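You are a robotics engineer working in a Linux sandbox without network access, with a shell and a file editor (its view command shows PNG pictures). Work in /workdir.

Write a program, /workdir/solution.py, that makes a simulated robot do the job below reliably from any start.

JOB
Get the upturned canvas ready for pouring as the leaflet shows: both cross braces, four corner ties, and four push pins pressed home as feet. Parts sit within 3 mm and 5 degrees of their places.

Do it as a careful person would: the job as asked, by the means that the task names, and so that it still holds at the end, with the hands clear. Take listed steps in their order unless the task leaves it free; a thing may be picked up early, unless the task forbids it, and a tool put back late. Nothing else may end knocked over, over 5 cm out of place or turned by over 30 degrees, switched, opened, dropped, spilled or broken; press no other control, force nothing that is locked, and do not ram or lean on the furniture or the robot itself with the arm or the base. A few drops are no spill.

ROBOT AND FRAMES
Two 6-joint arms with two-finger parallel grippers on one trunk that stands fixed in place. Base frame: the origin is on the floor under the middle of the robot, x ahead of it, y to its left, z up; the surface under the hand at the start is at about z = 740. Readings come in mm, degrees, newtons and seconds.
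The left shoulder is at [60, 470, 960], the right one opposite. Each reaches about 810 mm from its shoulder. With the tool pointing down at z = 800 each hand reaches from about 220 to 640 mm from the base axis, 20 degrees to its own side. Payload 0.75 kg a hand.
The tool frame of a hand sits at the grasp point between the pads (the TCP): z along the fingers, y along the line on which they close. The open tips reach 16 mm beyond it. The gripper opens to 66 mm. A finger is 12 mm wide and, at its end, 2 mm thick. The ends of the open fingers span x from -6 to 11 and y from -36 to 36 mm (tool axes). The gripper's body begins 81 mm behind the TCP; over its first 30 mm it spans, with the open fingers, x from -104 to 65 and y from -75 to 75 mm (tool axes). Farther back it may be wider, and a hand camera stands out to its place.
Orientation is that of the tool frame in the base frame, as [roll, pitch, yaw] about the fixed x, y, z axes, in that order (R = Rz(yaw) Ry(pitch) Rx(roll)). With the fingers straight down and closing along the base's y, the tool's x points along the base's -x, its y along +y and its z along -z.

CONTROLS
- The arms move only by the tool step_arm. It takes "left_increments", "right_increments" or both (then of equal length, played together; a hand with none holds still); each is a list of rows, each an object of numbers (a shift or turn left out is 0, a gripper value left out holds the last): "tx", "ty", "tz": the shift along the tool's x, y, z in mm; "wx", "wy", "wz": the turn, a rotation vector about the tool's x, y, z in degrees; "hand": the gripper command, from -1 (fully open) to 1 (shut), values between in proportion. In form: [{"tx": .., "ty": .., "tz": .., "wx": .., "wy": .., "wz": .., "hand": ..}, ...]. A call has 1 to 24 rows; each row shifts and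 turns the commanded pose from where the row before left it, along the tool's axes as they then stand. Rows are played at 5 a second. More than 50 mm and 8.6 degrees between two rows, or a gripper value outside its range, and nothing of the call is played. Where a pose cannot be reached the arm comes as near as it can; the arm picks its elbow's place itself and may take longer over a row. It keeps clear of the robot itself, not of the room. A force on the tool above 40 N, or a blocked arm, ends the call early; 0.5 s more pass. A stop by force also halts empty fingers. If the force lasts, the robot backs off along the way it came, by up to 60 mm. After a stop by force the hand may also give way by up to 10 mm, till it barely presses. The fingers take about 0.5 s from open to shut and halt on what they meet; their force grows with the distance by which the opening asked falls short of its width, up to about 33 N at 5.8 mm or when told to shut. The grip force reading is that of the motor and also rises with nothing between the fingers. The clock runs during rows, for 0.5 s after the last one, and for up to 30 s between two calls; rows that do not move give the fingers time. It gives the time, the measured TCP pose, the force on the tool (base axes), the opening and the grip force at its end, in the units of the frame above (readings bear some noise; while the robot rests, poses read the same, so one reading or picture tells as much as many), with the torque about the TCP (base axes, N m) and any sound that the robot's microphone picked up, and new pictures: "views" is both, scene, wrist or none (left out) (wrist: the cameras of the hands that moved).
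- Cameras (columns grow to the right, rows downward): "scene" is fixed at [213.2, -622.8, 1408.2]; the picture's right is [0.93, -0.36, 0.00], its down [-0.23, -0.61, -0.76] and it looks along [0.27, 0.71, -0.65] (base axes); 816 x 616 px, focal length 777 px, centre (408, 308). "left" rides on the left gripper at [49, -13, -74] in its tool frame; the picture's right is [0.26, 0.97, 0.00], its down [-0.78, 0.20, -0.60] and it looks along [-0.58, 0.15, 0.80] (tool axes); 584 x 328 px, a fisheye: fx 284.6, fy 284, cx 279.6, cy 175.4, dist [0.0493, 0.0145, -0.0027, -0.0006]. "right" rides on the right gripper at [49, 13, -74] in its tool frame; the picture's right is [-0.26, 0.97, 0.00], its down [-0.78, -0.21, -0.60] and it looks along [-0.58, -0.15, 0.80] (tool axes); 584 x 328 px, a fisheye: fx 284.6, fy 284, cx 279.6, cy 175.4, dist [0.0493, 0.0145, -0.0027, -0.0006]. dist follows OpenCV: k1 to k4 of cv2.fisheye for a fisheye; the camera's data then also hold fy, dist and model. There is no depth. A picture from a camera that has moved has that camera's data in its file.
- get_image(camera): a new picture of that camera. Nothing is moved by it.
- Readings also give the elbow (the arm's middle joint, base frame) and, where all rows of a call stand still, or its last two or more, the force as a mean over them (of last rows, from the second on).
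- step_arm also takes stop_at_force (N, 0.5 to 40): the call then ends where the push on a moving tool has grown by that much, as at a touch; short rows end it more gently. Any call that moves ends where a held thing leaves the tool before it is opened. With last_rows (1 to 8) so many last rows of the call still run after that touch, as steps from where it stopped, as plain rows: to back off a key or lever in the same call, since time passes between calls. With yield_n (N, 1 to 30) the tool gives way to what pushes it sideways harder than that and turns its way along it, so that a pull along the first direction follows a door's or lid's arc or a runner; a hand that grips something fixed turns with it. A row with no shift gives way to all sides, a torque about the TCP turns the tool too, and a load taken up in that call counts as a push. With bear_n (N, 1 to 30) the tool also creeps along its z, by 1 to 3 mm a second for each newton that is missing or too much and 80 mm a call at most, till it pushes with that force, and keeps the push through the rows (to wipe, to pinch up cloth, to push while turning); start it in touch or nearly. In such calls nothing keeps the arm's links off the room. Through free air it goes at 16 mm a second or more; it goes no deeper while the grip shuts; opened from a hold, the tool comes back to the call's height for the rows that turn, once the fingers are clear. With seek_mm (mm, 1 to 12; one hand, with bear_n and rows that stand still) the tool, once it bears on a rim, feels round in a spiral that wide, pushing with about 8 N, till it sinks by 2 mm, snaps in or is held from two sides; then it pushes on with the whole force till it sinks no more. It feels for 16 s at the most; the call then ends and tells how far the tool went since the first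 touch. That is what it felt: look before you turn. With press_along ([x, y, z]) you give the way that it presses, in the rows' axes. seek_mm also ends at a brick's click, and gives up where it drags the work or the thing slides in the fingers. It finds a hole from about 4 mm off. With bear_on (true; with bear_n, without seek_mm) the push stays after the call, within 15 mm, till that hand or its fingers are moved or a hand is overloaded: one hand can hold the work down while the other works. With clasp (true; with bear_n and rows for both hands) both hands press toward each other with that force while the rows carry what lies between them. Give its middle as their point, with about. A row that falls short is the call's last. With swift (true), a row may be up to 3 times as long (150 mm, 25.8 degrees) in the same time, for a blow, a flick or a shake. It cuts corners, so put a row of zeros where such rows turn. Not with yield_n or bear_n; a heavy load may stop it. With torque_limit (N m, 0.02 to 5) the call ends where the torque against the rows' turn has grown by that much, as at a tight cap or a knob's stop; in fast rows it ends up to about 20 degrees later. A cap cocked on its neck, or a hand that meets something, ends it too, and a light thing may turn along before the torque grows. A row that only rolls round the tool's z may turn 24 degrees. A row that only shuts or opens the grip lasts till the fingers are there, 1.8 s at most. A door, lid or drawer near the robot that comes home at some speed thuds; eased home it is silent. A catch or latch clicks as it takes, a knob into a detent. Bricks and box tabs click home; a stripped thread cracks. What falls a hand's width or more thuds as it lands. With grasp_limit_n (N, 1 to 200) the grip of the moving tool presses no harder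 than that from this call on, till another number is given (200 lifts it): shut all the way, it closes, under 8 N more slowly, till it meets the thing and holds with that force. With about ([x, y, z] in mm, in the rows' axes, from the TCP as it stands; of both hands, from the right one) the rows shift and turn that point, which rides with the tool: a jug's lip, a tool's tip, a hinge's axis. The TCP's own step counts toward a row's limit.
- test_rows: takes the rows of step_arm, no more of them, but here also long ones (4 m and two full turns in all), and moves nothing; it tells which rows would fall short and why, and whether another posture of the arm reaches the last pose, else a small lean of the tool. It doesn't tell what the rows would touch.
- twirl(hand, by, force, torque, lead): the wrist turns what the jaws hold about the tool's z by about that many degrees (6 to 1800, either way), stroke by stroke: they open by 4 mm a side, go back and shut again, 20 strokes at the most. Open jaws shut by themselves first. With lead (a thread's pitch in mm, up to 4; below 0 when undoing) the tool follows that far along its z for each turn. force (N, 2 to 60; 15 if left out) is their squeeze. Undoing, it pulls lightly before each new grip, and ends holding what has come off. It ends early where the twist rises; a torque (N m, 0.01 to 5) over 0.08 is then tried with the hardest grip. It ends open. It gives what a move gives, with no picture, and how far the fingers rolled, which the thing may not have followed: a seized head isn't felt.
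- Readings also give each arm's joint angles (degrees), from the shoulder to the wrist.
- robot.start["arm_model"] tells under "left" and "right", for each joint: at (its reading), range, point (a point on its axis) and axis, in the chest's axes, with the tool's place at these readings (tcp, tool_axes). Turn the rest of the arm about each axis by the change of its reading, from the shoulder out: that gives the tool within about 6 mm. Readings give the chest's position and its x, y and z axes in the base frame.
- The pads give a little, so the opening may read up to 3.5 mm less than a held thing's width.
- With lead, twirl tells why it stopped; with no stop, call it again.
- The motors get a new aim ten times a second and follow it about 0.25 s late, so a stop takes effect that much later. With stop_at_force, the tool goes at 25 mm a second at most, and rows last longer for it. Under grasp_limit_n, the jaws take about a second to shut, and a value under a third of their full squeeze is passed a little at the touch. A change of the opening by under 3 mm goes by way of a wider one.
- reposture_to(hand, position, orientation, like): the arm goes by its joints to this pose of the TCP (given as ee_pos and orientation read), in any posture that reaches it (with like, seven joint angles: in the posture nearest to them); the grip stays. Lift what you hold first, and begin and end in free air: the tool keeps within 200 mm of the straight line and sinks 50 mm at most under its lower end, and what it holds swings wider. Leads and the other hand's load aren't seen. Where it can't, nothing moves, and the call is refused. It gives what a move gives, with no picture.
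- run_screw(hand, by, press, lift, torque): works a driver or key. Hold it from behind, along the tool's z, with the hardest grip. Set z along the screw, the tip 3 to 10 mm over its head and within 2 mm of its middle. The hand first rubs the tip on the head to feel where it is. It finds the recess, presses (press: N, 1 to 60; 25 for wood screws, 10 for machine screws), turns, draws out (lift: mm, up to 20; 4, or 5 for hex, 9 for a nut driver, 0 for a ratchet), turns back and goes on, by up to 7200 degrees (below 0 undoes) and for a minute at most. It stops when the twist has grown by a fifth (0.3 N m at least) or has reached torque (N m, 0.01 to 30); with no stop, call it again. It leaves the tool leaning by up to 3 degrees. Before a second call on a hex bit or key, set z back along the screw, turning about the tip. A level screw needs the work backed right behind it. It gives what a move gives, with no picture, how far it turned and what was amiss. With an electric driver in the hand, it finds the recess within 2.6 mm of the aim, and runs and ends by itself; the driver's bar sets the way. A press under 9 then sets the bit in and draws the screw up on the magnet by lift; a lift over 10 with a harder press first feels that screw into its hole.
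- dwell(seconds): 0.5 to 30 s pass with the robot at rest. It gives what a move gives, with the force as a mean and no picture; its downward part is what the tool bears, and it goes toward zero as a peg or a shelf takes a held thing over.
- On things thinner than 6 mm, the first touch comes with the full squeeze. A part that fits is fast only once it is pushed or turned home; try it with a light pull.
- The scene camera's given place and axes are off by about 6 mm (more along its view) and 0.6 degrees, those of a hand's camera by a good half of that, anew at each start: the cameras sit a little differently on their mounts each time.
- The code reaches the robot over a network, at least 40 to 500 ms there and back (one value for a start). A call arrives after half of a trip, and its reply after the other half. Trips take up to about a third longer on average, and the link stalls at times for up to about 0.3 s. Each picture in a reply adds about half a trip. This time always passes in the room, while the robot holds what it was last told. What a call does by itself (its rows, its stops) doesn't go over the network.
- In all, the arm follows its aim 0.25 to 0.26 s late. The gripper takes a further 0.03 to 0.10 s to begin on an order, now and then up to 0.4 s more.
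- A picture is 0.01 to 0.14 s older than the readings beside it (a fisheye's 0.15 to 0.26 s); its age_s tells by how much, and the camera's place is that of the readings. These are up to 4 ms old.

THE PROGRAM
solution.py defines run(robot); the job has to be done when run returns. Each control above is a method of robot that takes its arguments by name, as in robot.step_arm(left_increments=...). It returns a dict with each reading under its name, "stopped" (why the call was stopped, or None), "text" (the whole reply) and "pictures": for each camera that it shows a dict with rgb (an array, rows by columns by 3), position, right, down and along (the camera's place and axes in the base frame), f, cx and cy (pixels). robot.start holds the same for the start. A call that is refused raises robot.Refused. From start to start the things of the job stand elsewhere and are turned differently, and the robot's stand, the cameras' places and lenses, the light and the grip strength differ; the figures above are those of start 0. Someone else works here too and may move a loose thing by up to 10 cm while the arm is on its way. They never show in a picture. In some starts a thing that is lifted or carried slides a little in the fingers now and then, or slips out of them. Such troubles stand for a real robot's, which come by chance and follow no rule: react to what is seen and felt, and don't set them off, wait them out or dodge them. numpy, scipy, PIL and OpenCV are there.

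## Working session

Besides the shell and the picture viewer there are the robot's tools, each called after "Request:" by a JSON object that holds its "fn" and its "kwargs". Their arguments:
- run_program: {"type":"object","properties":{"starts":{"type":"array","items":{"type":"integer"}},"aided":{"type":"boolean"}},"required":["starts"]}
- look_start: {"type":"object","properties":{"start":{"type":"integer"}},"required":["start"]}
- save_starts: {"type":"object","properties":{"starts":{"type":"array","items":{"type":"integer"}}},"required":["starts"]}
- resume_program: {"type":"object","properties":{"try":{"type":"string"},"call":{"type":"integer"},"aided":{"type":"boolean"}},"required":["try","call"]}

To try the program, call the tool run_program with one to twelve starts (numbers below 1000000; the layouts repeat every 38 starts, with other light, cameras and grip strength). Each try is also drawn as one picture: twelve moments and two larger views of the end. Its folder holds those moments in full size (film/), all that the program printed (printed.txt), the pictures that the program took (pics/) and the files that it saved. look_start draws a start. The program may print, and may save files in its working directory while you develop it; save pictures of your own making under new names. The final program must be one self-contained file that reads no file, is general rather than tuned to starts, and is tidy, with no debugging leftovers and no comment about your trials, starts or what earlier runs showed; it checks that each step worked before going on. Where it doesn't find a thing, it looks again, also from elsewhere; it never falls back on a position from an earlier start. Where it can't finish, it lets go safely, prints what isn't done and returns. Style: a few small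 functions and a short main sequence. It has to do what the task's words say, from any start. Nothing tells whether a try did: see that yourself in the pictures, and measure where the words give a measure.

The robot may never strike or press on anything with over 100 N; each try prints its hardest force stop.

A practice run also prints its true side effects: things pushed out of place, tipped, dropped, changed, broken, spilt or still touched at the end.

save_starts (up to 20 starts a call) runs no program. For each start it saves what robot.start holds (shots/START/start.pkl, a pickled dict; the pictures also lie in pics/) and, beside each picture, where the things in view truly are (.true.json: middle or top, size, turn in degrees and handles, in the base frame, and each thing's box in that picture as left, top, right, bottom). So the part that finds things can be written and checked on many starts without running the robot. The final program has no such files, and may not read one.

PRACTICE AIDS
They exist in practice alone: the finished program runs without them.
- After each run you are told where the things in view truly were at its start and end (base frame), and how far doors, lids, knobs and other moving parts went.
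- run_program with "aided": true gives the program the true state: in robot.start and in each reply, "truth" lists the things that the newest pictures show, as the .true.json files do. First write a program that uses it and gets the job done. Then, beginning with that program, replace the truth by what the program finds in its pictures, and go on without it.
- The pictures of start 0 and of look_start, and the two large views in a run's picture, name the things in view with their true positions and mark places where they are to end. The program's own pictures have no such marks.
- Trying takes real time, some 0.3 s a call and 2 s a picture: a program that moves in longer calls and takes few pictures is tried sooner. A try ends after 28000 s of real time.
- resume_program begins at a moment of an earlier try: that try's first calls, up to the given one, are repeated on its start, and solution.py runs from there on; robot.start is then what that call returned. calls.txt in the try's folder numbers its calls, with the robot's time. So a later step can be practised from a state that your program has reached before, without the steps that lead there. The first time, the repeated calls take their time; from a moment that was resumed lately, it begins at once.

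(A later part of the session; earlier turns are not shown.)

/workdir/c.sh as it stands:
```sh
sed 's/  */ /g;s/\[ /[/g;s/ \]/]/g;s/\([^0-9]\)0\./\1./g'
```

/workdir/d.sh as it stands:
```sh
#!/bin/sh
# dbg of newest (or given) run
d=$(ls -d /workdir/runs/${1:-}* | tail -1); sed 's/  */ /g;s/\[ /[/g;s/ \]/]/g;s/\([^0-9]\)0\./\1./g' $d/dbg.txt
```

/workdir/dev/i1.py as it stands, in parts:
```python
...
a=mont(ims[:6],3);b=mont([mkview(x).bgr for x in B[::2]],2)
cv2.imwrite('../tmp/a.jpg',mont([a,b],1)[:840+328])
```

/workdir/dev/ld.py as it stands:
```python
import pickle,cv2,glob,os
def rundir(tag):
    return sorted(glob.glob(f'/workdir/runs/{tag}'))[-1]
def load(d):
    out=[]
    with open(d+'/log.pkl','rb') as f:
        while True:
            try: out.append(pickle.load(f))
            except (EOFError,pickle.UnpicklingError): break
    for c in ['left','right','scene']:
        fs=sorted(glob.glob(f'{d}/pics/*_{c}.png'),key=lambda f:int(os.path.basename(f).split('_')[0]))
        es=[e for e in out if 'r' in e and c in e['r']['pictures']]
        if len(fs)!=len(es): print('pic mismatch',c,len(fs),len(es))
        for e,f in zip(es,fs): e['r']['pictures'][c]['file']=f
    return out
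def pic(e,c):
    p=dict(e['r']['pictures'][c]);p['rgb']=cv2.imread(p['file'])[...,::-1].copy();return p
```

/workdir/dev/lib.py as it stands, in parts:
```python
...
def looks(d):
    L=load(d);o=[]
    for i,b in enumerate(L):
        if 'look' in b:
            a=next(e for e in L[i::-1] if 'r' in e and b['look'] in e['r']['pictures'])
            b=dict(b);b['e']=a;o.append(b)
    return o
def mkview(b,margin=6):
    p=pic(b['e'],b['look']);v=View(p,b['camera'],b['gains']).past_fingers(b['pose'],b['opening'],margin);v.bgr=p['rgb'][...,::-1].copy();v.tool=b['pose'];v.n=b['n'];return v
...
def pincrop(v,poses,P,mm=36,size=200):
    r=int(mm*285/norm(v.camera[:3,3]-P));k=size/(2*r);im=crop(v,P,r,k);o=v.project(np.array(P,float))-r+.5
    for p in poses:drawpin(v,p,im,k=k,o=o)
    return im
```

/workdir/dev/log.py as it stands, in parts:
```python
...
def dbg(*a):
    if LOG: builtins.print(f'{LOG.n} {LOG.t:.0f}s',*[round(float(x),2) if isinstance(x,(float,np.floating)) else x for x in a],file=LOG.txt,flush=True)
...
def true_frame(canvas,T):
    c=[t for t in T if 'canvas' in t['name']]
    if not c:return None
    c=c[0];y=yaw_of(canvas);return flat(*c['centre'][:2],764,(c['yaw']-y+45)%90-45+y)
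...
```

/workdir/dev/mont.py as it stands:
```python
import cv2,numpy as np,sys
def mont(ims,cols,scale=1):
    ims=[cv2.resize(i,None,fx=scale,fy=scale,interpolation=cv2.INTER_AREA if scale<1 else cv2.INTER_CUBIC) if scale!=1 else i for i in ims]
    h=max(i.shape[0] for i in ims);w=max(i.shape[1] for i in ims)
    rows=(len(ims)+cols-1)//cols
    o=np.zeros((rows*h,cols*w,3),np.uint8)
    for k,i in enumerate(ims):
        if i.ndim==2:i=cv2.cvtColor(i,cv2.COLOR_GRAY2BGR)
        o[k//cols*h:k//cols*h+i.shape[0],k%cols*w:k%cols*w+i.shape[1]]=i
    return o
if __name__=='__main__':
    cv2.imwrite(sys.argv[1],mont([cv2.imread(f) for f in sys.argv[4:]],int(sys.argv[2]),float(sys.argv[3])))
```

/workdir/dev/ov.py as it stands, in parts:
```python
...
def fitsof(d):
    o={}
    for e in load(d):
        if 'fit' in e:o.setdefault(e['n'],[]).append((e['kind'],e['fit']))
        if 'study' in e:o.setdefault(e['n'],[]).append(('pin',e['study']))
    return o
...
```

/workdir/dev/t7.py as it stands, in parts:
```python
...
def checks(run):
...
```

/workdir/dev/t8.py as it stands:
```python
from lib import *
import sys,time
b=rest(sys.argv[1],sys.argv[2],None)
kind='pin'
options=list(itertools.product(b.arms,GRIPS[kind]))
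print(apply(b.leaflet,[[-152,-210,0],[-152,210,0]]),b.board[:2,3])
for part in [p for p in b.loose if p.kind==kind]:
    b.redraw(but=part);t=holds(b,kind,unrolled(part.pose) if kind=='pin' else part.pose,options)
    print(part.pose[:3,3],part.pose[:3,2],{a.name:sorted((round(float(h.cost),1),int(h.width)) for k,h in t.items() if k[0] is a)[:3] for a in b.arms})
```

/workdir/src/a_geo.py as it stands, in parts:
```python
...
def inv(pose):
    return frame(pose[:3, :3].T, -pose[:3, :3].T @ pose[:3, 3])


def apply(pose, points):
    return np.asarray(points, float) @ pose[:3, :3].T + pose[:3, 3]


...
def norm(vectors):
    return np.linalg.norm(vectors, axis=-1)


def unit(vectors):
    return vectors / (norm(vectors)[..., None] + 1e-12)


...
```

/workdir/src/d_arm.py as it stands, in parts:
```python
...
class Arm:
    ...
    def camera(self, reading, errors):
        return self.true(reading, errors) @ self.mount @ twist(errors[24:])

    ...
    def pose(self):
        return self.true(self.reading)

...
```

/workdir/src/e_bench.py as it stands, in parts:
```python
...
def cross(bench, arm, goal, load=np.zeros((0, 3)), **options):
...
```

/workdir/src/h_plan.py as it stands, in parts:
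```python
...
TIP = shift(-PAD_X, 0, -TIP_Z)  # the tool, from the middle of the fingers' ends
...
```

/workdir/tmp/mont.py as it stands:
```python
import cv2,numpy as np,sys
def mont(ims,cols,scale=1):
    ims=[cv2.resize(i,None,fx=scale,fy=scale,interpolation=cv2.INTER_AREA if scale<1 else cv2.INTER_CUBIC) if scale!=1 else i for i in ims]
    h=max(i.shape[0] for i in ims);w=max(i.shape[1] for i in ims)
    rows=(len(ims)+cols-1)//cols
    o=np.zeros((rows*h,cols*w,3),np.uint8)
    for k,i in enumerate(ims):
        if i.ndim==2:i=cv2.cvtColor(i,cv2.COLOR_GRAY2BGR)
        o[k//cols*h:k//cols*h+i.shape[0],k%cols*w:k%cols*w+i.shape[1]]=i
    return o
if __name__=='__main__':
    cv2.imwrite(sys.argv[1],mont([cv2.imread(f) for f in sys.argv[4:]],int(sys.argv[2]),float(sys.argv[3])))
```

```bash
cd /workdir/dev && cat > pins.py <<'E'
from lib import *
import sys,re
for d in sorted(glob.glob(f'/workdir/runs/{sys.argv[1]}*')):
    L=load(d);T={e['n']:e['r']['truth'] for e in L if 'r' in e and e['r'].get('truth') and e['r']['pictures']}
    lines=[l for l in open(d+'/dbg.txt')];P=[];snap=0
    for l in lines:
        w=l.split()
        if len(w)<4:continue
        if w[2]=='PLAN':plan_=w;P=[];snap=0
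        if w[2]=='canvas' and not P:n=int(w[0]);cv=w[3:5]
        if w[2]=='held' and not P:hd=w[4:6]
        if w[2]=='press':P.append([float(x) for x in re.findall(r'-?\d+\.\d*',l.split('press')[1])])
        if 'snap' in l:snap=len(P)
        if w[2]=='CHECK' and w[3]=='pin':
            C=true_frame(np.eye(4),T.get(n,[]));pins=[t for t in T.get(n,[]) if 'pin' in t['name'].split()[-1]]
            p=max(pins,key=lambda t:t['centre'][2]);e=apply(inv(C),p['centre']);c=np.sign(e[:2]);e[:2]-=92*c
            P=np.array(P);b=[x for x in L if 'look' in x and x['n']==n][0]
            F={x['kind']:x['fit'] for x in L if 'fit' in x and x['n']==n};m=apply(inv(F['canvas'])@F['pin'],(0,0,-4.5));m[:2]-=92*c
            print(d[-7:].split('t')[-1],n,plan_[4][0],c.astype(int),plan_[-1][:2],'cv',*cv,'err',(e-m).round(1),'t',p['tilt'],'p0',P[0,:3].round(1),'pN',P[-1,:3].round(1),P[-1,-1].round(),'snap',snap,len(P),'|',l.split('TRUE')[-1].split()[-1])
E
python3 pins.py 024 | ../c.sh
```

```text
13 381 l [1 1] 39 cv 148 .89 err [2.2 -1.7 1.8] t 7 p0 [-1.1 -.1 -8.8] pN [-.9 .4 -4.7] 34.0 snap 0 17 | t47
13 462 l [1 1] 45 cv 170 .96 err [-. -.8 .8] t 0 p0 [1.2 -.8 -8.7] pN [-.4 .7 .8] 17.0 snap 7 9 | t0
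13 587 r [1 -1] 45 cv 156 .9 err [-.6 -1. .5] t 1 p0 [-. .6 -8.1] pN [-.3 -. -.4] 14.0 snap 5 7 | t2
13 661 l [-1 1] 40 cv 74 .88 err [-.4 -2.9 2.4] t 12 p0 [-.2 -.4 -8.8] pN [-1.5 .3 11.] 28.0 snap 0 17 | t91
13 739 l [-1 1] 45 cv 106 .95 err [.3 -.7 1.3] t 0 p0 [-. -. -8.4] pN [-.2 .2 .6] 18.0 snap 7 9 | t0
13 815 l [-1 -1] 40 cv 69 .96 err [-.8 .3 .5] t 0 p0 [.6 -.3 -7.9] pN [.2 -.6 -.1] 16.0 snap 7 9 | t2
16 412 l [1 1] 35 cv 33 .85 err [.5 -.2 -.2] t 1 p0 [.3 -1. -9.3] pN [-.4 -1. -.7] 16.0 snap 6 8 | t1
16 492 l [1 -1] 44 cv 15 .75 err [.1 -.2 .2] t 1 p0 [.3 -.3 -8.9] pN [-.4 -1.1 -.7] 19.0 snap 7 9 | t1
16 567 l [-1 1] 39 cv 168 .91 err [.4 -.6 .4] t 1 p0 [.2 .3 -9.] pN [-.2 -.3 -.6] 17.0 snap 7 9 | t1
16 643 l [-1 -1] 40 cv 15 .75 err [-.3 .1 .2] t 0 p0 [-.3 -.2 -9.] pN [-.2 -.3 -.8] 16.0 snap 6 8 | t0
18 467 l [1 1] 39 cv 186 .95 err [.3 .5 .3] t 1 p0 [-1.1 -.6 -10.2] pN [.2 -.6 1.8] 16.0 snap 8 10 | t0
18 548 r [1 -1] 45 cv 1 .05 err [.2 -.7 .1] t 0 p0 [-.8 .4 -9.] pN [1.7 1. -.1] 22.0 snap 10 12 | t0
18 631 l [-1 1] 40 cv 58 .92 err [-1.4 -1.9 -.] t 12 p0 [-1.7 .3 -9.] pN [1.2 -.1 12.1] 32.0 snap 0 17 | t91
18 716 l [-1 1] 45 cv 40 .93 err [-.5 1. .5] t 2 p0 [-.6 -.2 -10.] pN [-.8 -.2 -.4] 14.0 snap 7 9 | t2
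18 784 l [-1 -1] 40 cv 63 .98 err [.6 -.3 .9] t 1 p0 [-.1 -.4 -9.4] pN [-.4 -1. .8] 16.0 snap 7 9 | t3
22 410 l [1 1] 40 cv 167 .88 err [-.7 -. .3] t 1 p0 [-.5 .5 -8.8] pN [-.8 -1.3 -1.1] 16.0 snap 8 10 | t4
22 486 r [1 -1] 45 cv 0 .0 err [-.3 .3 .8] t 0 p0 [-.1 .2 -9.] pN [-.5 -. -.9] 18.0 snap 7 9 | t0
22 639 l [-1 1] 40 cv 28 .9 err [.3 .7 .3] t 1 p0 [-.7 .5 -10.6] pN [-.4 .3 -5.] 16.0 snap 6 8 | t4
23 464 l [1 1] 39 cv 186 .95 err [-.2 .4 1.2] t 0 p0 [-.2 . -8.5] pN [.8 -.6 .9] 17.0 snap 8 10 | t1
23 551 r [1 -1] 35 cv 121 .92 err [. .1 -.5] t 1 p0 [-. 1. -10.7] pN [.3 .6 -.7] 19.0 snap 8 10 | t1
23 598 l [-1 1] 45 cv 185 .95 err [.1 -.3 1.3] t 0 p0 [.3 -.9 -9.] pN [-.3 -.4 .2] 15.0 snap 6 8 | t1
23 669 r [-1 -1] 35 cv 51 .96 err [-.5 .7 .6] t 0 p0 [-.3 -.1 -8.7] pN [-.1 .5 -.4] 15.0 snap 7 9 | t0
25 455 l [1 1] 40 cv 114 .9 err [1.1 -.3 .6] t 1 p0 [-.4 -.6 -9.2] pN [.4 -1.1 -.5] 19.0 snap 8 10 | t2
25 529 r [1 -1] 35 cv 109 .92 err [2.6 -1.3 2.] t 7 p0 [-.8 -1.3 -10.] pN [3. -2. .4] 29.0 snap 0 16 | t91
25 610 r [1 -1] 50 cv 221 .87 err [-.8 -.9 .2] t 0 p0 [-.6 -.6 -9.5] pN [.2 .6 .1] 17.0 snap 8 10 | t1
25 685 r [-1 1] 34 cv 51 .93 err [-1.5 -.6 -.2] t 1 p0 [-.1 .1 -8.8] pN [.5 .4 -.3] 19.0 snap 8 10 | t1
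29 437 l [1 1] 39 cv 143 .93 err [3.1 1.4 .9] t 10 p0 [-.4 .2 -8.6] pN [10.6 1.7 11.4] 32.0 snap 0 16 | t91
29 593 l [1 1] 40 cv 121 .93 err [-.8 1. .] t 1 p0 [-.5 .8 -13.8] pN [-.4 -.5 -1.4] 20.0 snap 8 10 | t1
29 671 r [1 -1] 45 cv 129 .91 err [2.3 2.6 -.2] t 8 p0 [.3 -1.2 -9.7] pN [-1.1 4.3 -6.3] 33.0 snap 0 15 | t91
29 781 r [1 -1] 45 cv 6 .3 err [1.6 1. .7] t 1 p0 [-.5 -.8 -8.6] pN [-. .3 -.2] 17.0 snap 7 9 | t1
29 854 l [-1 1] 40 cv 53 .91 err [1. 1. .1] t 0 p0 [.3 . -8.9] pN [-. -.8 -.7] 15.0 snap 7 9 | t2
29 932 l [-1 -1] 40 cv 53 .79 err [-.7 .4 -.] t 1 p0 [-.1 .2 -8.2] pN [-.5 -.9 -1.8] 15.0 snap 7 9 | t4
33 370 l [1 1] 34 cv 184 .96 err [.3 -.6 1.] t 0 p0 [.2 .4 -8.4] pN [-.1 .2 -.] 17.0 snap 7 9 | t0
33 444 r [1 -1] 39 cv 21 .95 err [-.8 -.1 -.] t 0 p0 [.4 1.3 -9.] pN [-. -.3 -.7] 18.0 snap 8 10 | t3
33 495 l [-1 1] 39 cv 185 .95 err [9.5 -1.8 5.6] t 35 p0 [1.1 1.5 -8.6] pN [-.1 .4 16.2] 28.0 snap 0 17 | t91
33 604 l [-1 1] 35 cv 173 .93 err [5.1 1.2 6.] t 15 p0 [-.5 .7 -12.2] pN [. 2.4 6.5] 29.0 snap 0 17 | t91
33 721 l [-1 1] 50 cv 135 .87 err [-.3 -.8 1.1] t 10 p0 [2.7 1.5 -8.9] pN [1. .2 1.7] 34.0 snap 0 15 | t2
33 808 l [-1 -1] 40 cv 44 .85 err [1.3 -2.4 2.2] t 12 p0 [-.3 . -7.6] pN [2. 1.7 4.1] 32.0 snap 0 17 | t91
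33 891 l [-1 -1] 50 cv 47 .9 err [-.1 .3 .1] t 0 p0 [1.6 1.4 -10.2] pN [.1 -.2 .6] 17.0 snap 8 10 | t0
34 751 l [1 1] 35 cv 178 .88 err [-. .4 .1] t 0 p0 [.1 -.2 -9.] pN [-.3 .1 -.6] 17.0 snap 7 9 | t0
34 822 l [1 -1] 40 cv 13 .65 err [.3 .3 -1.] t 6 p0 [-.6 -1. -8.8] pN [4.3 -1.6 8.7] 5.0 snap 0 17 | t91
34 907 r [1 -1] 40 cv 186 .87 err [5.7 2.7 5.] t 22 p0 [.2 -.7 -12.6] pN [.1 .5 8.2] 31.0 snap 0 17 | t91
34 997 r [1 -1] 50 cv 203 .89 err [.7 .3 1.3] t 1 p0 [-.1 -.1 -9.] pN [-.1 .1 .5] 14.0 snap 7 9 | t0
34 1077 l [-1 1] 40 cv 103 .96 err [-. .1 .7] t 1 p0 [.2 -. -9.] pN [-.2 .2 .4] 17.0 snap 7 9 | t0
34 1118 l [-1 -1] 45 cv 9 .45 err [1.1 -.5 .9] t 0 p0 [.4 .5 -8.3] pN [.3 -.1 -.2] 18.0 snap 7 9 | t0
6 444 l [1 1] 40 cv 203 .92 err [.2 -.6 .9] t 1 p0 [.6 -1.3 -8.8] pN [-.5 . -1.] 16.0 snap 7 9 | t4
6 514 r [1 -1] 40 cv 22 .85 err [.2 .2 .9] t 0 p0 [.7 -.2 -12.3] pN [.4 .4 -1.] 17.0 snap 9 11 | t1
6 588 l [-1 1] 40 cv 63 .95 err [.5 .3 .4] t 0 p0 [.2 .5 -9.5] pN [1.4 -1.3 1.4] 17.0 snap 9 11 | t1
7 372 l [1 1] 39 cv 212 .91 err [.7 -.2 .7] t 1 p0 [.3 -. -8.8] pN [. -.5 4.] 29.0 snap 13 15 | t3
7 447 r [1 -1] 39 cv 108 .94 err [.8 1.8 -.2] t 5 p0 [-.9 -1. -9.] pN [-1.4 1.6 2.1] 30.0 snap 0 15 | t100
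7 549 r [1 -1] 35 cv 197 .96 err [1.3 5.6 3.4] t 16 p0 [1.8 .3 -5.7] pN [-.5 -.9 14.2] 30.0 snap 0 17 | t91
7 659 r [1 -1] 40 cv 44 .88 err [.8 .1 .1] t 1 p0 [.2 -.4 -8.8] pN [-.2 -.6 4.1] 34.0 snap 0 17 | t4
7 810 r [1 -1] 20 cv 161 .95 err [-.5 -.6 -.] t 1 p0 [.4 .4 -11.1] pN [-.6 -.1 -3.1] 17.0 snap 7 9 | t2
7 923 l [-1 1] 40 cv 203 .91 err [-.8 . 1.] t 0 p0 [-.5 1.2 -10.9] pN [-.2 -.1 4.6] 34.0 snap 0 17 | t3
7 1075 l [-1 1] 40 cv 67 .97 err [1.9 -.3 2.1] t 5 p0 [1.4 -.9 -9.] pN [.1 .8 -.2] 19.0 snap 7 9 | t4
7 1169 l [-1 -1] 40 cv 110 .96 err [1.3 4. 1.5] t 12 p0 [-. -.5 -8.5] pN [-.4 .4 5.3] 33.0 snap 0 16 | t0
```

```bash
cd /workdir/dev && cat > t10.py <<'E'
from lib import *
from ov import fitsof
import sys
ims=[]
for a in sys.argv[2:]:
    s,n=a.split('/');d=rundir(sys.argv[1]+'_start'+s);n=int(n);b=[b for b in looks(d) if b['n']==n][0];v=mkview(b)
    P=[p for k,p in fitsof(d)[n] if k=='pin'][0]
    im=pincrop(v,[P],P[:3,3],24,270);cv2.putText(im,a,(5,20),0,.6,(0,255,255),2);ims.append(im)
cv2.imwrite('../tmp/a.jpg',mont(ims,6))
E
python3 t10.py 024 13/381 13/661 18/631 25/529 29/437 29/671 33/495 33/604 34/907 7/549 13/462 16/412; for x in "13 381" "18 631" "25 529" "29 437" "33 495"; do set -- $x; ../d.sh 024_start$1 | awk -v n=$2 '$1>n-24&&$1<=n' | grep -E "held|shut|sight| at "| tail -6; echo; done
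```

```text
362 702s shut 12.7 18
364 704s held 12.7 42 .66 [7.9 .53 -6.98 .71 -2.7 -.01]
367 713s held 12.7 46 .88 [-2.97 1.37 .7 5.91 13.15 -.01]
375 724s held 12.7 44 .88 [.47 .02 .66 .55 -1.66 -.]
379 729s held 12.7 46 .88 [.54 .15 .52 .98 -2.11 -.]
381 731s held 12.7 45 .9 [.55 .17 .53 1.14 -2.15 .]

614 939s sight pin 72 1.0 [.29 -.63 .47 -.13 -.66 -.]
619 944s at [-.29 .15 -.37 .] [.3 .6 1.4]
620 946s shut 15.7 18
622 948s held 12.5 44 .73 [7.22 .44 -5.23 4.17 .73 .01]
624 953s held 12.5 46 .88 [-1.52 .49 -.76 1.11 6.34 -.03]
631 959s held 12.5 44 .85 [-.74 .03 -.09 .05 3.22 -.01]

513 877s sight pin 62 1.0 [-.03 .18 -.13 -.43 .59 -.]
515 880s at [.69 .7 1.14 -.23] [-1.2 -5.6 3.4]
516 882s shut 12.4 18
518 884s held 12.4 48 .83 [4.54 -.23 -5.68 -.19 5.5 .01]
521 890s held 12.4 49 .91 [-.5 .12 2.07 -.83 -.05 .01]
529 897s held 12.4 50 .89 [.17 -.05 -.64 .26 .03 -.]

420 731s sight pin 71 .99 [-.54 .13 -.47 .02 -.94 .]
424 735s at [.38 .75 -.85 .19] [-.3 1. 2.]
425 737s shut 12.6 18
427 739s held 12.6 47 .87 [3.7 1.38 -6.37 4.2 8.98 -.02]
430 746s held 12.6 41 .79 [.26 -.04 1.85 1.06 -2.08 .]
437 753s held 12.6 41 .82 [.12 .07 -.3 .33 -.2 .]

474 889s sight pin 72 1.0 [.02 .25 -.18 -.16 .05 -.]
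480 897s at [-.54 .15 -.25 .22] [-1.2 1.3 1.4]
481 898s shut 12.2 18
483 901s held 12.0 45 .64 [4.42 1.1 3.19 3.86 -10.86 .27]
485 907s held 12.0 47 .67 [4.82 -.26 -10.47 1.12 -3.54 .01]
495 919s held 12.2 44 .65 [-.32 -.11 -.4 .04 1.11 .01]
```

View /workdir/tmp/a.jpg

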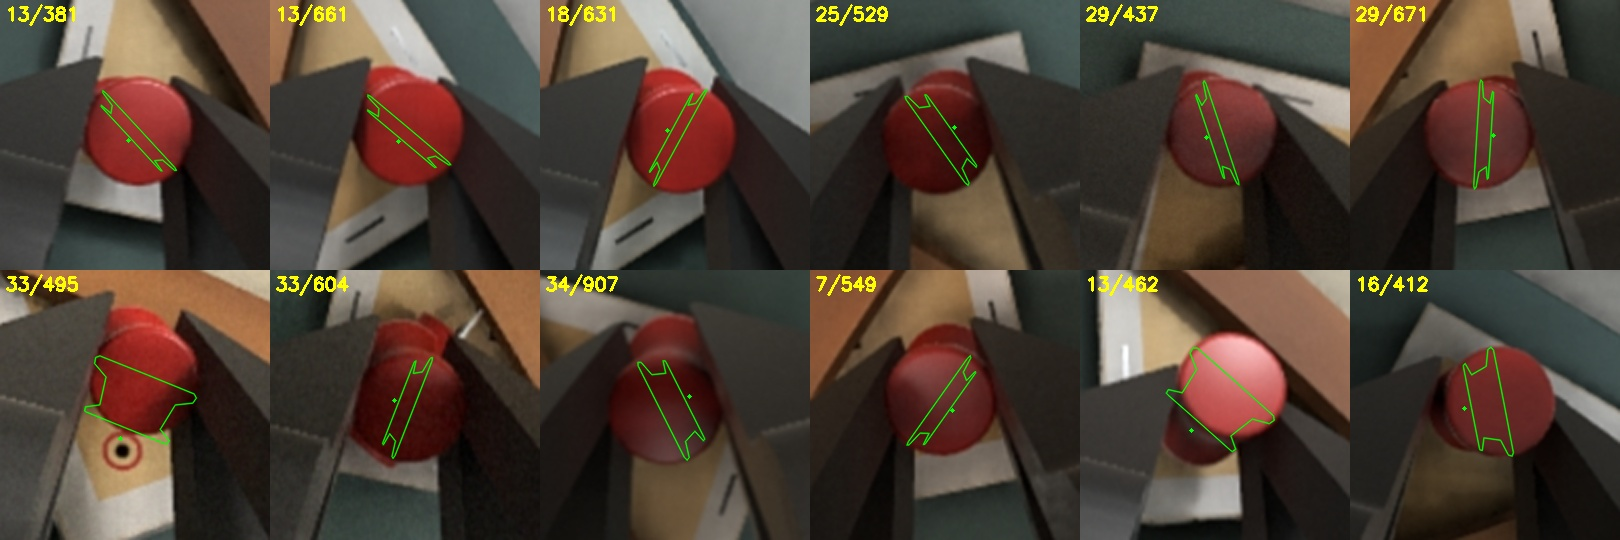

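```bash
cd /workdir/dev && cat > pins2.py <<'E'
from lib import *
import sys,re
R=[]
for d in sorted(glob.glob(f'/workdir/runs/{sys.argv[1]}*')):
    L=load(d);pose={e['n']:e['pose'] for e in L if 'h' in e};F={e['n']:e['fit'] for e in L if e.get('kind')=='pin'}
    gf={e['n']:max(e['r']['left_gripper_force'],e['r']['right_gripper_force']) for e in L if 'r' in e and 'left_gripper_force' in e['r']}
    cur=None
    for l in open(d+'/dbg.txt'):
        w=l.split()
        if len(w)<4:continue
        if w[2]=='PLAN':pl=w;cur=None
        if w[2]=='sight':ns=int(w[0])
        if w[2]=='shut' and pl[3]=='pin':
            n=int(w[0]);h=inv(pose[n-1]@inv(TIP))@F[ns];lean=np.degrees(np.arctan2(h[0,2],-h[2,2]));tip=-h[:3,3]@h[:3,2]
            side=unit(np.cross([0,1,0],h[:3,2]));side*=np.sign(side[2]);past=-h[:3,3]@side
            cur=[round(lean),d.split('start')[-1],n,pl[5][0],'along %.1f past %.1f y %.1f'%(tip,past,h[1,3]),'F%.0f'%gf[n],w[3]];R.append(cur)
        if w[2]=='held' and cur and len(cur)==7:
            v=[float(x) for x in re.findall(r'-?\d+\.\d*',l.split('[')[1])];cur+=[w[3],'%.0f/%.0f'%(norm(v[:3]),v[4])]
        if w[2]=='CHECK' and cur:cur.append(w[-1])
        if w[2]=='TROUBLE' and cur and 'left the' in l:cur.append('LOST')
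for r in sorted(R):
    if len(sys.argv)<3 or eval(sys.argv[2]):print(*r)
E
python3 pins2.py 024 | sed 's/along //;s/past //;s/ y / /' | ../c.sh
```

```text
-168 29 896 F -.7 .3 -.6 F33 28.4 28.4 1/-6
-140 23 632 F .9 -1.4 -.9 F25 28.0 28.0 1/-0
-134 22 449 F .4 -1.8 .4 F34 28.0 28.0 1/1
-117 7 1117 F 5.3 2.5 .1 F21 11.3 11.3 3/-6
-105 25 495 F 1.9 4.1 -.0 F25 11.4 11.4 1/-1
-105 33 408 F 2.4 4.9 -.4 F33 11.1 11.1 2/-0
-105 34 788 F 1.5 6.3 .2 F33 10.8 10.8 1/1
-104 18 430 F 3.0 5.5 .9 F24 11.2 11.2 2/-0
-91 16 457 F .5 5.6 -.8 F33 10.9 10.9 2/1
-90 18 511 F .9 5.3 -.0 F24 11.2 11.2 1/-1
-90 23 509 F .0 6.3 -.4 F25 11.2 11.2 0/-2
-90 29 401 F -.3 5.6 .3 F33 11.2 11.2 1/0
-90 29 744 F .9 9.0 .2 F33 11.2 11.2 1/1
-89 22 523 F -1.1 6.4 -.0 F33 11.0 11.0 1/-0
-89 7 416 F -.4 5.9 -.1 F21 11.3 11.3 0/-0
-79 33 567 F -2.1 4.9 .6 F34 11.1 11.1 1/9
-78 16 530 F -.8 3.6 .3 F33 12.5 12.5 1/2
-77 29 815 F -.6 -2.6 .6 F33 28.1 28.1 1/-0
-77 7 516 F -1.7 5.5 .3 F21 11.3 11.3 1/1
4 7 996 T -11.2 .6 -.2 F21 16.5 16.5 1/3
9 16 605 F -.7 -.6 .7 F33 28.9 28.9 2/-9
19 7 795 T -10.6 2.1 -.5 F21 15.7 15.7 1/-0 t2
30 25 647 F -.4 -.4 .4 F25 27.8 27.8 1/-1
35 16 400 T -9.5 3.0 -1.2 F33 16.4 16.4 2/-0 t1
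35 23 538 T -8.7 3.3 .9 F25 12.9 12.9 3/2 t1
35 23 656 T -9.4 2.7 -.7 F24 12.3 12.3 6/16 t0
35 25 516 T -8.5 3.7 .4 F26 12.4 12.4 7/6 t91
35 33 361 T -9.0 2.1 -1.0 F32 12.5 12.5 3/1 t0
35 33 592 T -9.6 2.3 -.9 F33 12.3 12.3 12/4 t91
35 7 733 T -9.3 2.4 .7 F20 11.3 11.3 7/-16
36 25 672 T -10.2 1.8 .2 F25 16.7 16.6 3/-2 t1
36 34 739 T -11.6 4.7 .6 F33 16.4 16.4 1/-4 t0
37 7 539 T -9.5 3.1 -.3 F21 12.5 12.5 12/-1 t91
39 16 555 T -8.9 2.4 .5 F33 16.4 16.4 1/0 t1
40 13 650 T -9.1 2.3 .2 F29 12.5 12.5 8/8 t91
40 13 803 T -9.3 2.5 -.1 F29 16.4 16.4 1/1 t2
40 18 620 T -9.3 2.5 .1 F24 15.7 12.5 9/1 t91
40 18 771 T -8.7 1.9 .0 F24 16.6 16.6 0/0 t3
40 22 547 T -9.0 2.0 .6 F33 15.5 15.5 1/1 LOST
40 23 452 T -8.2 2.6 .6 F25 12.3 12.3 3/-0 t1
40 25 444 T -9.3 2.2 -.2 F25 12.4 12.4 1/2 t2
40 29 425 T -8.5 2.0 .6 F33 12.6 12.6 7/9 t91
40 29 555 T -9.1 2.5 .9 F33 16.2 16.2 1/-1 t1
40 29 840 T -9.0 2.6 .5 F32 16.2 16.2 1/0 t2
40 29 921 T -9.3 2.0 1.0 F33 16.2 16.6 1/-1 t4
40 33 431 T -8.5 2.2 -.3 F34 16.4 16.4 1/1 t3
40 33 481 T -8.4 2.8 -.1 F33 12.2 12.0 6/-11 t91
40 33 796 T -9.4 3.0 -.2 F33 12.3 12.3 10/5 t91
40 34 812 T -8.7 2.4 -.2 F33 12.6 12.6 6/10 t91
40 34 895 T -8.6 2.0 .1 F33 12.2 12.2 15/9 t91
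40 6 429 T -8.5 2.8 .1 F34 16.4 16.4 1/0 t4
40 6 502 T -8.9 3.9 .7 F33 16.4 16.4 1/1 t1
40 7 647 T -9.5 3.0 -1.0 F21 16.5 16.5 1/1 t4
40 7 911 T -8.6 .9 1.2 F21 16.5 16.5 1/1 t3
40 7 1062 T -9.1 .2 .9 F21 12.5 12.5 4/14 t4
40 7 1148 T -8.2 2.4 -.2 F21 16.8 16.8 1/0 t0
41 13 362 T -8.5 2.2 .6 F29 12.7 12.7 11/-3 t47
41 16 632 T -8.9 2.3 -.2 F34 16.4 16.4 1/1 t0
41 18 455 T -9.0 3.3 1.0 F25 16.6 16.6 1/1 t0
41 22 397 T -8.2 3.7 -.2 F34 16.5 16.5 1/0 t4
41 22 630 T -8.9 2.3 1.1 F33 16.5 16.5 1/-1 t4
41 34 1066 T -9.1 3.8 -.7 F33 12.9 12.9 3/4 t0
41 6 576 T -9.2 2.0 .1 F33 16.4 16.4 1/-0 t1
41 7 358 T -9.0 2.6 .1 F21 16.8 16.8 1/0 t3
41 7 437 T -8.1 2.2 .6 F21 12.8 12.8 5/9 t100
44 16 483 T -8.2 3.3 -1.0 F33 16.4 16.4 0/-1 t1
44 23 586 T -6.9 1.7 -.4 F25 12.0 12.0 0/3 t1
45 13 449 T -7.5 3.1 .5 F29 13.0 13.0 3/3 t0
45 18 701 T -8.0 3.5 -.4 F24 16.6 16.6 1/-1 t2
45 22 475 T -7.4 4.3 -.5 F34 12.5 12.5 0/-0 t0
45 29 659 T -7.3 3.1 .5 F33 12.6 12.6 7/10 t91
45 29 769 T -7.3 3.9 .9 F33 13.3 13.3 3/-0 t1
46 13 729 T -7.5 2.7 -.8 F29 12.7 12.7 2/14 t0
46 18 534 T -7.3 2.1 -.6 F24 12.5 12.2 2/-1 t0
46 34 1106 T -7.4 3.0 -.2 F33 12.9 12.9 4/9 t0
49 13 573 T -10.2 5.2 2.2 F29 13.0 13.0 6/-4 t2
50 25 598 T -7.1 2.4 -.0 F25 13.1 13.1 4/-0 t1
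50 33 699 T -6.3 1.8 .0 F33 11.2 11.1 3/-0 t2
50 33 877 T -6.0 3.2 -.6 F33 13.2 13.2 2/-0 t0
50 34 984 T -5.8 4.7 -.5 F33 12.9 12.9 1/-2 t0
78 13 625 F -2.1 5.9 .2 F29 10.9 10.9 0/0
78 22 374 F -2.2 5.9 -.1 F33 11.0 11.0 1/-0
90 13 497 F -.4 6.8 .5 F29 11.2 11.2 0/-1
90 18 750 F .6 4.6 .4 F24 11.2 11.2 1/-1
90 25 396 F -.4 5.7 .4 F25 11.2 11.2 0/-1 LOST
90 29 534 F 1.2 6.8 .0 F33 13.3 13.3 2/-1
90 6 406 F .7 7.6 -.6 F33 11.2 11.2 0/-2
90 6 480 F -.3 6.6 .2 F33 10.8 10.8 2/-1
91 29 635 F .0 6.2 -.6 F33 11.2 11.2 1/-0
104 18 596 F 1.8 3.9 -.8 F24 11.5 11.2 3/-5
105 34 1046 F 3.1 4.5 -.5 F32 11.2 11.2 2/2
106 7 882 F 1.8 2.8 -.5 F22 11.6 11.6 3/5
111 6 553 F -1.1 -2.0 1.1 F33 27.6 27.6 3/1
121 13 775 F 4.2 3.2 .0 F29 12.5 12.2 4/8
161 22 605 F .4 -.3 -.5 F33 28.0 28.0 1/-3
```

```bash
cd /workdir && for s in 13 16 18 22 23 25 29 33 34 6 7; do ./d.sh 024_start$s | grep "CHECK pin" | grep -E "t[0-9]$" | cut -d' ' -f5- ; done | awk '{print}' | python3 -c "
import sys,re,numpy as np
np.set_printoptions(precision=1,suppress=True)
R=np.array([[float(x) if re.search(r'\d',x) else 0 for x in re.findall(r'-?\d*\.\d*|\d+',l)] for l in sys.stdin])
print('n',len(R),'share min',R[:,1].min(),'z',R[:,4].round(1));print('lat',np.hypot(R[:,2],R[:,3]).round(1));print('tilt est/true',[(round(float(np.hypot(a,b))),int(t)) for a,b,t in R[:,[5,6,-1]]])"
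for s in 34 16 31; do ./d.sh 024_start$s | grep -iE "check.*brace" | head -5; done; for s in 13 16 18 22 23 25 29 33 34 6 7; do ./d.sh 024_start$s | grep -i "check tie"; done | python3 -c "
import sys,re,numpy as np
np.set_printoptions(precision=2,suppress=True)
R=np.array([[float(x) if re.search(r'\d',x) else 0 for x in re.findall(r'-?\d*\.\d*|\d+',l.split('tie')[1])][:8] for l in sys.stdin]);R=R[R[:,4]<5];print(R.min(0),R.max(0))"
```

```text
n 43 share min 0.09 z [ 0.2  0.4  0.4  0.8 -0.2  0.5  0.3  0.1  0.1  0.   0.8  0.8  1.2  0.
  0.8  0.1  0.2  0.4  0.4  0.4 -0.1  0.6  0.1  0.1  0.5  1.3 -0.2  0.8
  0.8  0.2  0.2  0.3  0.5  0.2  0.4  0.2  0.5  1.3  4.2  0.   4.   1.
  3.3]
lat [0.1 0.5 0.2 0.7 0.4 0.2 0.2 0.1 0.  0.2 0.7 0.9 1.3 0.  1.3 0.3 0.3 0.2
 0.2 0.6 0.3 0.7 0.2 0.3 0.5 1.3 0.1 1.  3.6 0.2 0.1 0.2 0.1 0.3 1.1 0.5
 0.2 0.9 1.4 0.7 1.2 1.4 5.3]
tilt est/true [(0, 0), (2, 2), (1, 0), (2, 2), (1, 1), (0, 1), (0, 1), (0, 0), (0, 0), (0, 0), (2, 2), (3, 3), (4, 4), (0, 0), (4, 4), (0, 1), (1, 1), (1, 1), (0, 0), (2, 2), (1, 1), (1, 1), (1, 1), (1, 1), (2, 2), (4, 4), (0, 0), (3, 3), (2, 2), (0, 0), (0, 0), (0, 0), (1, 0), (1, 0), (4, 4), (1, 1), (1, 1), (2, 3), (4, 4), (2, 2), (3, 3), (4, 4), (4, 0)]
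90 211s CHECK lower brace 320 .89 [-1.46 -.02 2.19 .09 1.76 -.17] TRUE [-. . 1.] t0
161 357s CHECK lower brace 320 .86 [-1.25 .33 1.64 .02 -2.76 .04] TRUE [. . 1.] t0
228 495s CHECK lower brace 315 .88 [-1.38 .26 2.33 .06 1.73 -.21] TRUE [. . 1.] t0
331 715s CHECK lower brace 316 .87 [-1.25 .15 2.44 .06 1.99 -.26] TRUE [. . 1.] t0
394 844s CHECK lower brace 312 .87 [-1.19 .32 2.48 .1 1.82 -.21] TRUE [. . 1.] t0
96 220s CHECK lower brace 336 .9 [-1.26 -.16 -.03 -.06 .29 -.15] TRUE [-. . 1.] t0
136 286s recheck lower brace 347 .95 [-1.21 .18 .11 -.03 .37 -.17] TRUE [. . 1.] t0
136 286s CHECK upper brace 322 .82 [11.51 -.28 .21 -.53 .05 -.02] TRUE [. -1. 1.] t180
199 411s recheck lower brace 351 .94 [-1.2 .02 .09 -.03 .33 -.14] TRUE [. . 1.] t0
199 411s CHECK upper brace 325 .86 [-.99 -.02 .2 -.16 .16 -.07] TRUE [. . 1.] t180
110 241s CHECK lower brace 268 .85 [-.27 -.81 -.82 -1.03 .08 -.04] TRUE [. 1. 1.] t0
155 311s recheck lower brace 261 .86 [-.96 -.66 -.95 -.07 -.11 .01] TRUE [. -. 1.] t0
155 311s CHECK upper brace 231 .54 [-11.37 -.2 .32 .19 .07 .05] TRUE [. -1. 1.] t180
231 455s recheck lower brace 273 .88 [-.21 -.47 -1.05 -.11 .18 -.01] TRUE [. . 1.] t0
231 455s CHECK upper brace 241 .56 [-11.42 .2 .28 .21 -.04 -.03] TRUE [-1. . 1.] t180
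[174.     0.65  -0.79  -1.61  -1.44  -1.65  -1.15  -0.53] [303.     0.96   0.6    0.42   0.47   1.65   1.48   0.48]
```

```bash
cd /workdir && ./d.sh 024_start7 | awk '$1>=659&&$1<=682' | grep press | cut -d' ' -f1,4- | head -17;  ./d.sh 024_start22 | awk '$1>=547&&$1<=565' | cut -c1-110
```

```text
665 [.21 -.39 -8.84 -.03] [-.1 -.4] [-2.8 -2.9 3.3]
666 [-.4 -.45 -7.75 -.19] [-.15 -.29] [-3.2 -3.1 4.6]
667 [-.4 -.42 -7.35 -.23] [-.08 -.3] [-.4 -.9 6.5]
668 [-.37 -.39 -6.74 -.27] [-.02 -.41] [1.6 -.9 7.1]
669 [-.15 -.53 -5.93 -.48] [.21 -.45] [-1.6 -3.1 10.3]
670 [-.15 -.54 -5.42 -.34] [.13 -.44] [-.9 -.7 12.]
671 [.49 -.97 -4.29 -.32] [.27 -.57] [.4 1.2 12.8]
672 [1.79 -.72 -.53 -.43] [.47 -.72] [. .5 14.5]
673 [2.1 -.44 1.8 -.54] [.72 -.68] [-.5 .2 15.3]
674 [1.6 -.76 2.56 -.24] [.87 .06] [-1. 1.7 18.5]
675 [1.35 -.88 2.85 -.34] [.91 .24] [-1.9 -.2 21.4]
676 [1.05 -.79 3.03 -.44] [1.21 .58] [-3.4 -1.7 23.]
677 [.58 -.64 3.41 -.37] [1.12 .88] [-5.1 -.9 24.5]
678 [.28 -.7 3.49 -.4] [1.27 1.24] [-4.4 -1.9 26.6]
679 [.05 -.6 3.68 -.27] [1.21 1.34] [-4.5 -3.6 29.]
680 [-.07 -.59 3.98 -.4] [1.31 1.42] [-5.4 -3.7 31.]
681 [-.17 -.57 4.08 -.3] [1.31 1.42] [-3.4 -.9 33.7]
547 889s shut 15.5 18
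549 891s held 15.5 63 .95 [-.05 .58 .67 -1.36 1.37 .]
549 891s stand [. -30.] 24.77 .0
549 891s cross left 836.0 [-47.84 37.13 82.89 -43.05 64.93 -72.39]
551 896s held 15.5 56 .85 [.14 -.14 .5 -.18 -.37 -.]
551 896s canvas 101 .94 [-.33 -1.23 -.52 .04 -.01 .]
551 896s lined [2.97 27.02 -28.32 .86] [-.59 .15]
562 906s held 15.2 59 .89 [-.17 .18 -.13 .1 .08 .]
562 906s canvas 22 .85 [.3 .15 .03 . . -.09]
562 906s lined [-.62 .08 .73 .31] [.21 -.1]
563 908s !! ['stopped in row 1 (left hand): the held thing left the tool; the commanded pose is now the measur
563 908s TROUBLE stopped in row 1 (left hand): the held thing left the tool; the commanded pose is now the mea
564 909s !! ['heard: thud, thud, thud']
```

```bash
cd /workdir/dev && python3 - <<'E'
from t7 import *
for r in ('024_start34','024_start13','024_start22'):
  for n,k,V,l in list(checks(r))[:1]:print(n,[v.camera[:3,3] for v in V])
E
python3 ov.py 024_start34 88,90 2 60,0,520,300 1.5; ../d.sh 024_start23 | awk '$1>=165&&$1<=228' | grep -E "held|canvas|lined|down|stand"| cut -c1-100 | head -14; python3 t8.py 024_start6 9_610 | ../c.sh; python3 t8.py 024_start25 9_704| ../c.sh;  ../d.sh 024_start25 | awk '$1<70' | grep -E "bar "
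```

```text
90 [array([-13.43,  71.73, 155.82]), array([ -6.24, -93.05, 153.63])]
101 [array([-39.52,  58.76, 168.12]), array([-102.95,  -39.45,  150.86])]
109 [array([-37.47,  56.23, 159.92]), array([-99.03, -35.42, 142.2 ])]
170 320s down [1.06 .25 -.75 .05 .5 .17] [-3.5 5.1 2.1]
176 334s canvas 376 .99 [-.18 -.06 -.57 .06 .09 -.14]
180 346s canvas 438 .99 [.05 -.5 .46 -.06 -.15 .04]
193 364s held 19.0 95 .92 [-1.02 -.07 .14 1.34 -.02 -.34]
193 364s stand [30. 30.] 16.39 4.45
195 368s held 19.0 104 .92 [-.02 -.06 -.04 -. -. -.12]
195 368s canvas 291 .96 [.4 .13 -.64 -.1 .04 -.11]
195 368s lined [-27.63 -30.47 -32.19 -.23] [.16 -.72]
201 374s held 19.0 102 .93 [-.06 -.03 .04 .09 .03 .08]
201 374s canvas 120 .96 [.39 -.21 .03 -.01 -. .12]
201 374s lined [.76 .21 1.32 .14] [-.39 .03]
208 381s down [.47 -.35 5.57 .24 -.16 -.1] [-3.1 2.4 6.3]
211 388s down [1.65 .29 5.17 .25 -.36 .1] [-3.3 3.2 6.8]
214 396s down [1.94 .65 4.93 .32 -.06 .05] [-1.9 1.6 6.5]
[[611. -244. 740.]
 [611. 176. 740.]] [442. .]
[591.43 78.59 747.64] [-.26 -.97 .01] {'left': [], 'right': []}
[[654.11 -282.54 740.]
 [650.44 137.44 740.]] [486. -42.]
[635.67 57.37 747.56] [-.04 1. -.07] {'left': [], 'right': []}
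59 119s bar upper brace .99 .83 [483.54 148.75 751.21] [-.01 .] 0
59 119s bar upper brace .98 .95 [484.67 101.66 749.87] [-. -.02] 0
59 119s bar tie .94 .95 [598.47 -239.41 749.89] [. .] 90
59 119s bar tie .9 .91 [513.07 -241.71 750.37] [. -.01] 93
59 119s bar tie .86 .83 [364.27 -256.63 750.24] [. .] 90
59 119s bar tie .83 .85 [409.7 -243.01 750.8] [-.01 -.01] 93
```

View /workdir/tmp/a.jpg

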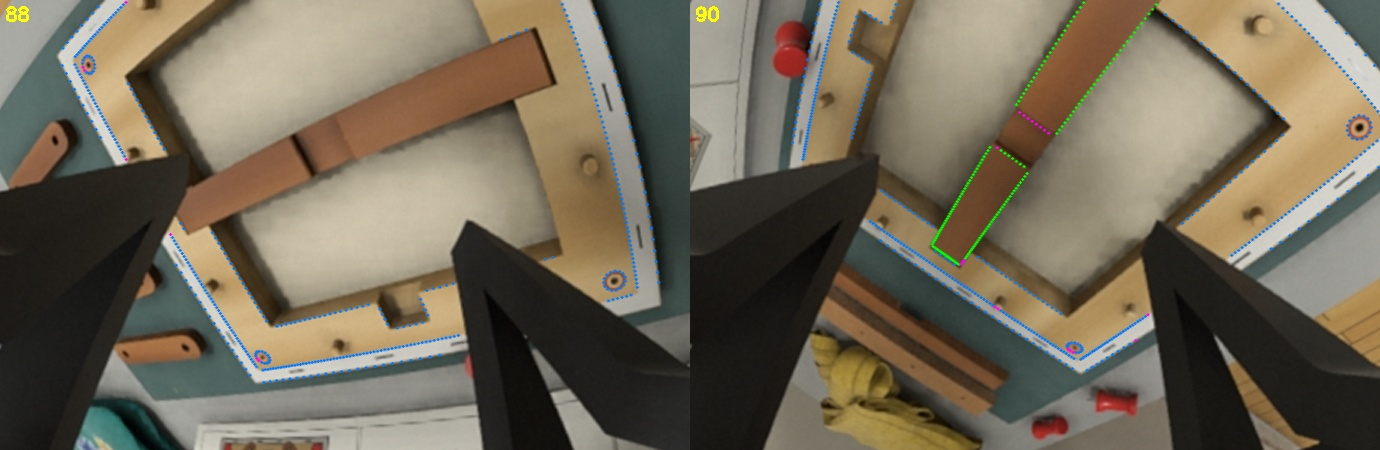

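```bash
cd /workdir/dev && python3 t8.py 024_start25 6_3?? | head -8| ../c.sh; python3 t8.py 024_start6 6_3?? | ../c.sh; sed -i "s/^kind='pin'/kind=(sys.argv+['pin'])[3]/" t8.py; python3 t8.py 024_start25 5_315 tie | ../c.sh; cat > bars.py <<'E'
from lib import *
import sys,re
for d in sorted(glob.glob(f'/workdir/runs/{sys.argv[1]}*')):
    L=load(d);T={e['n']:e['r']['truth'] for e in L if 'r' in e and e['r'].get('truth') and e['r']['pictures']};o=d.split('start')[-1]+':';k=0
    for l in open(d+'/dbg.txt'):
        w=l.split()
        if len(w)<4:continue
        if w[2]=='PLAN':k=0
        if w[2]=='canvas' and not k:n=int(w[0])
        if w[2]=='down':k+=1
        if w[2]=='CHECK' and w[3]!='pin':
            F={x['kind'].split()[-1]:x['fit'] for x in L if 'fit' in x and x['n']==n};kind='tie' if w[3]=='tie' else 'brace'
            C=true_frame(F['canvas'],T.get(n,[]));ps=[t for t in T.get(n,[]) if kind in t['name']]
            if C is None or not ps or kind not in F:continue
            p=max(ps,key=lambda t:t['centre'][2]);m=C@inv(F['canvas'])@F[kind];e=apply(inv(m),p['centre'])
            if norm(e[:2])>1.6 or k>1:o+=f" {w[3][0]}{n}{e.round(1)}x{k}"
    print(o)
E
python3 bars.py 024 | ../c.sh; python3 ov.py 024_start23 201,-228 2 100,0,470,280 1.6
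```

```text
[[663.12 -286.46 740.]
 [659.46 133.52 740.]] [486. -44.]
[635.56 57.9 748.33] [-.1 1. .01] {'left': [], 'right': []}
[[611. -244. 740.]
 [611. 176. 740.]] [442. .]
[591.43 78.59 747.64] [-.26 -.97 .01] {'left': [], 'right': []}
[[653.23 -283.12 740.]
 [645.9 136.82 740.]] [486. -42.]
[598.47 -239.41 749.89] [. -. 1.] {'left': [], 'right': []}
13:
16:
18: l149[-1.4 -.9 1.1]x1 u192[-1.3 -1.3 .2]x1 t304[1.7 -. 1.3]x1
22:
23: t201[1.3 -. -.2]x5
25: t217[1.8 .4 .1]x1 t299[2.2 .5 .5]x1
29:
31: l89[-2.4 .5 1.5]x1
33:
34:
6:
7:Traceback (most recent call last):
  File "/workdir/dev/t8.py", line 9, in <module>
    print(part.pose[:3,3],part.pose[:3,2],{a.name:sorted((round(float(h.cost),1),int(h.width)) for k,h in t.items() if k[0] is a)[:3] for a in b.arms})
                                                  ~~~~~~^^^^^^^^^^^^^^^^^^^^^^^^^^^^^^^^^^^^^^^^^^^^^^^^^^^^^^^^^^^^^^^^^^^^^^^^^
  File "/workdir/dev/t8.py", line 9, in <genexpr>
    print(part.pose[:3,3],part.pose[:3,2],{a.name:sorted((round(float(h.cost),1),int(h.width)) for k,h in t.items() if k[0] is a)[:3] for a in b.arms})
                                                                                     ^^^^^^^
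AttributeError: 'Hold' object has no attribute 'width'
Traceback (most recent call last):
  File "/workdir/dev/t8.py", line 9, in <module>
    print(part.pose[:3,3],part.pose[:3,2],{a.name:sorted((round(float(h.cost),1),int(h.width)) for k,h in t.items() if k[0] is a)[:3] for a in b.arms})
                                                  ~~~~~~^^^^^^^^^^^^^^^^^^^^^^^^^^^^^^^^^^^^^^^^^^^^^^^^^^^^^^^^^^^^^^^^^^^^^^^^^
  File "/workdir/dev/t8.py", line 9, in <genexpr>
    print(part.pose[:3,3],part.pose[:3,2],{a.name:sorted((round(float(h.cost),1),int(h.width)) for k,h in t.items() if k[0] is a)[:3] for a in b.arms})
                                                                                     ^^^^^^^
AttributeError: 'Hold' object has no attribute 'width'
```

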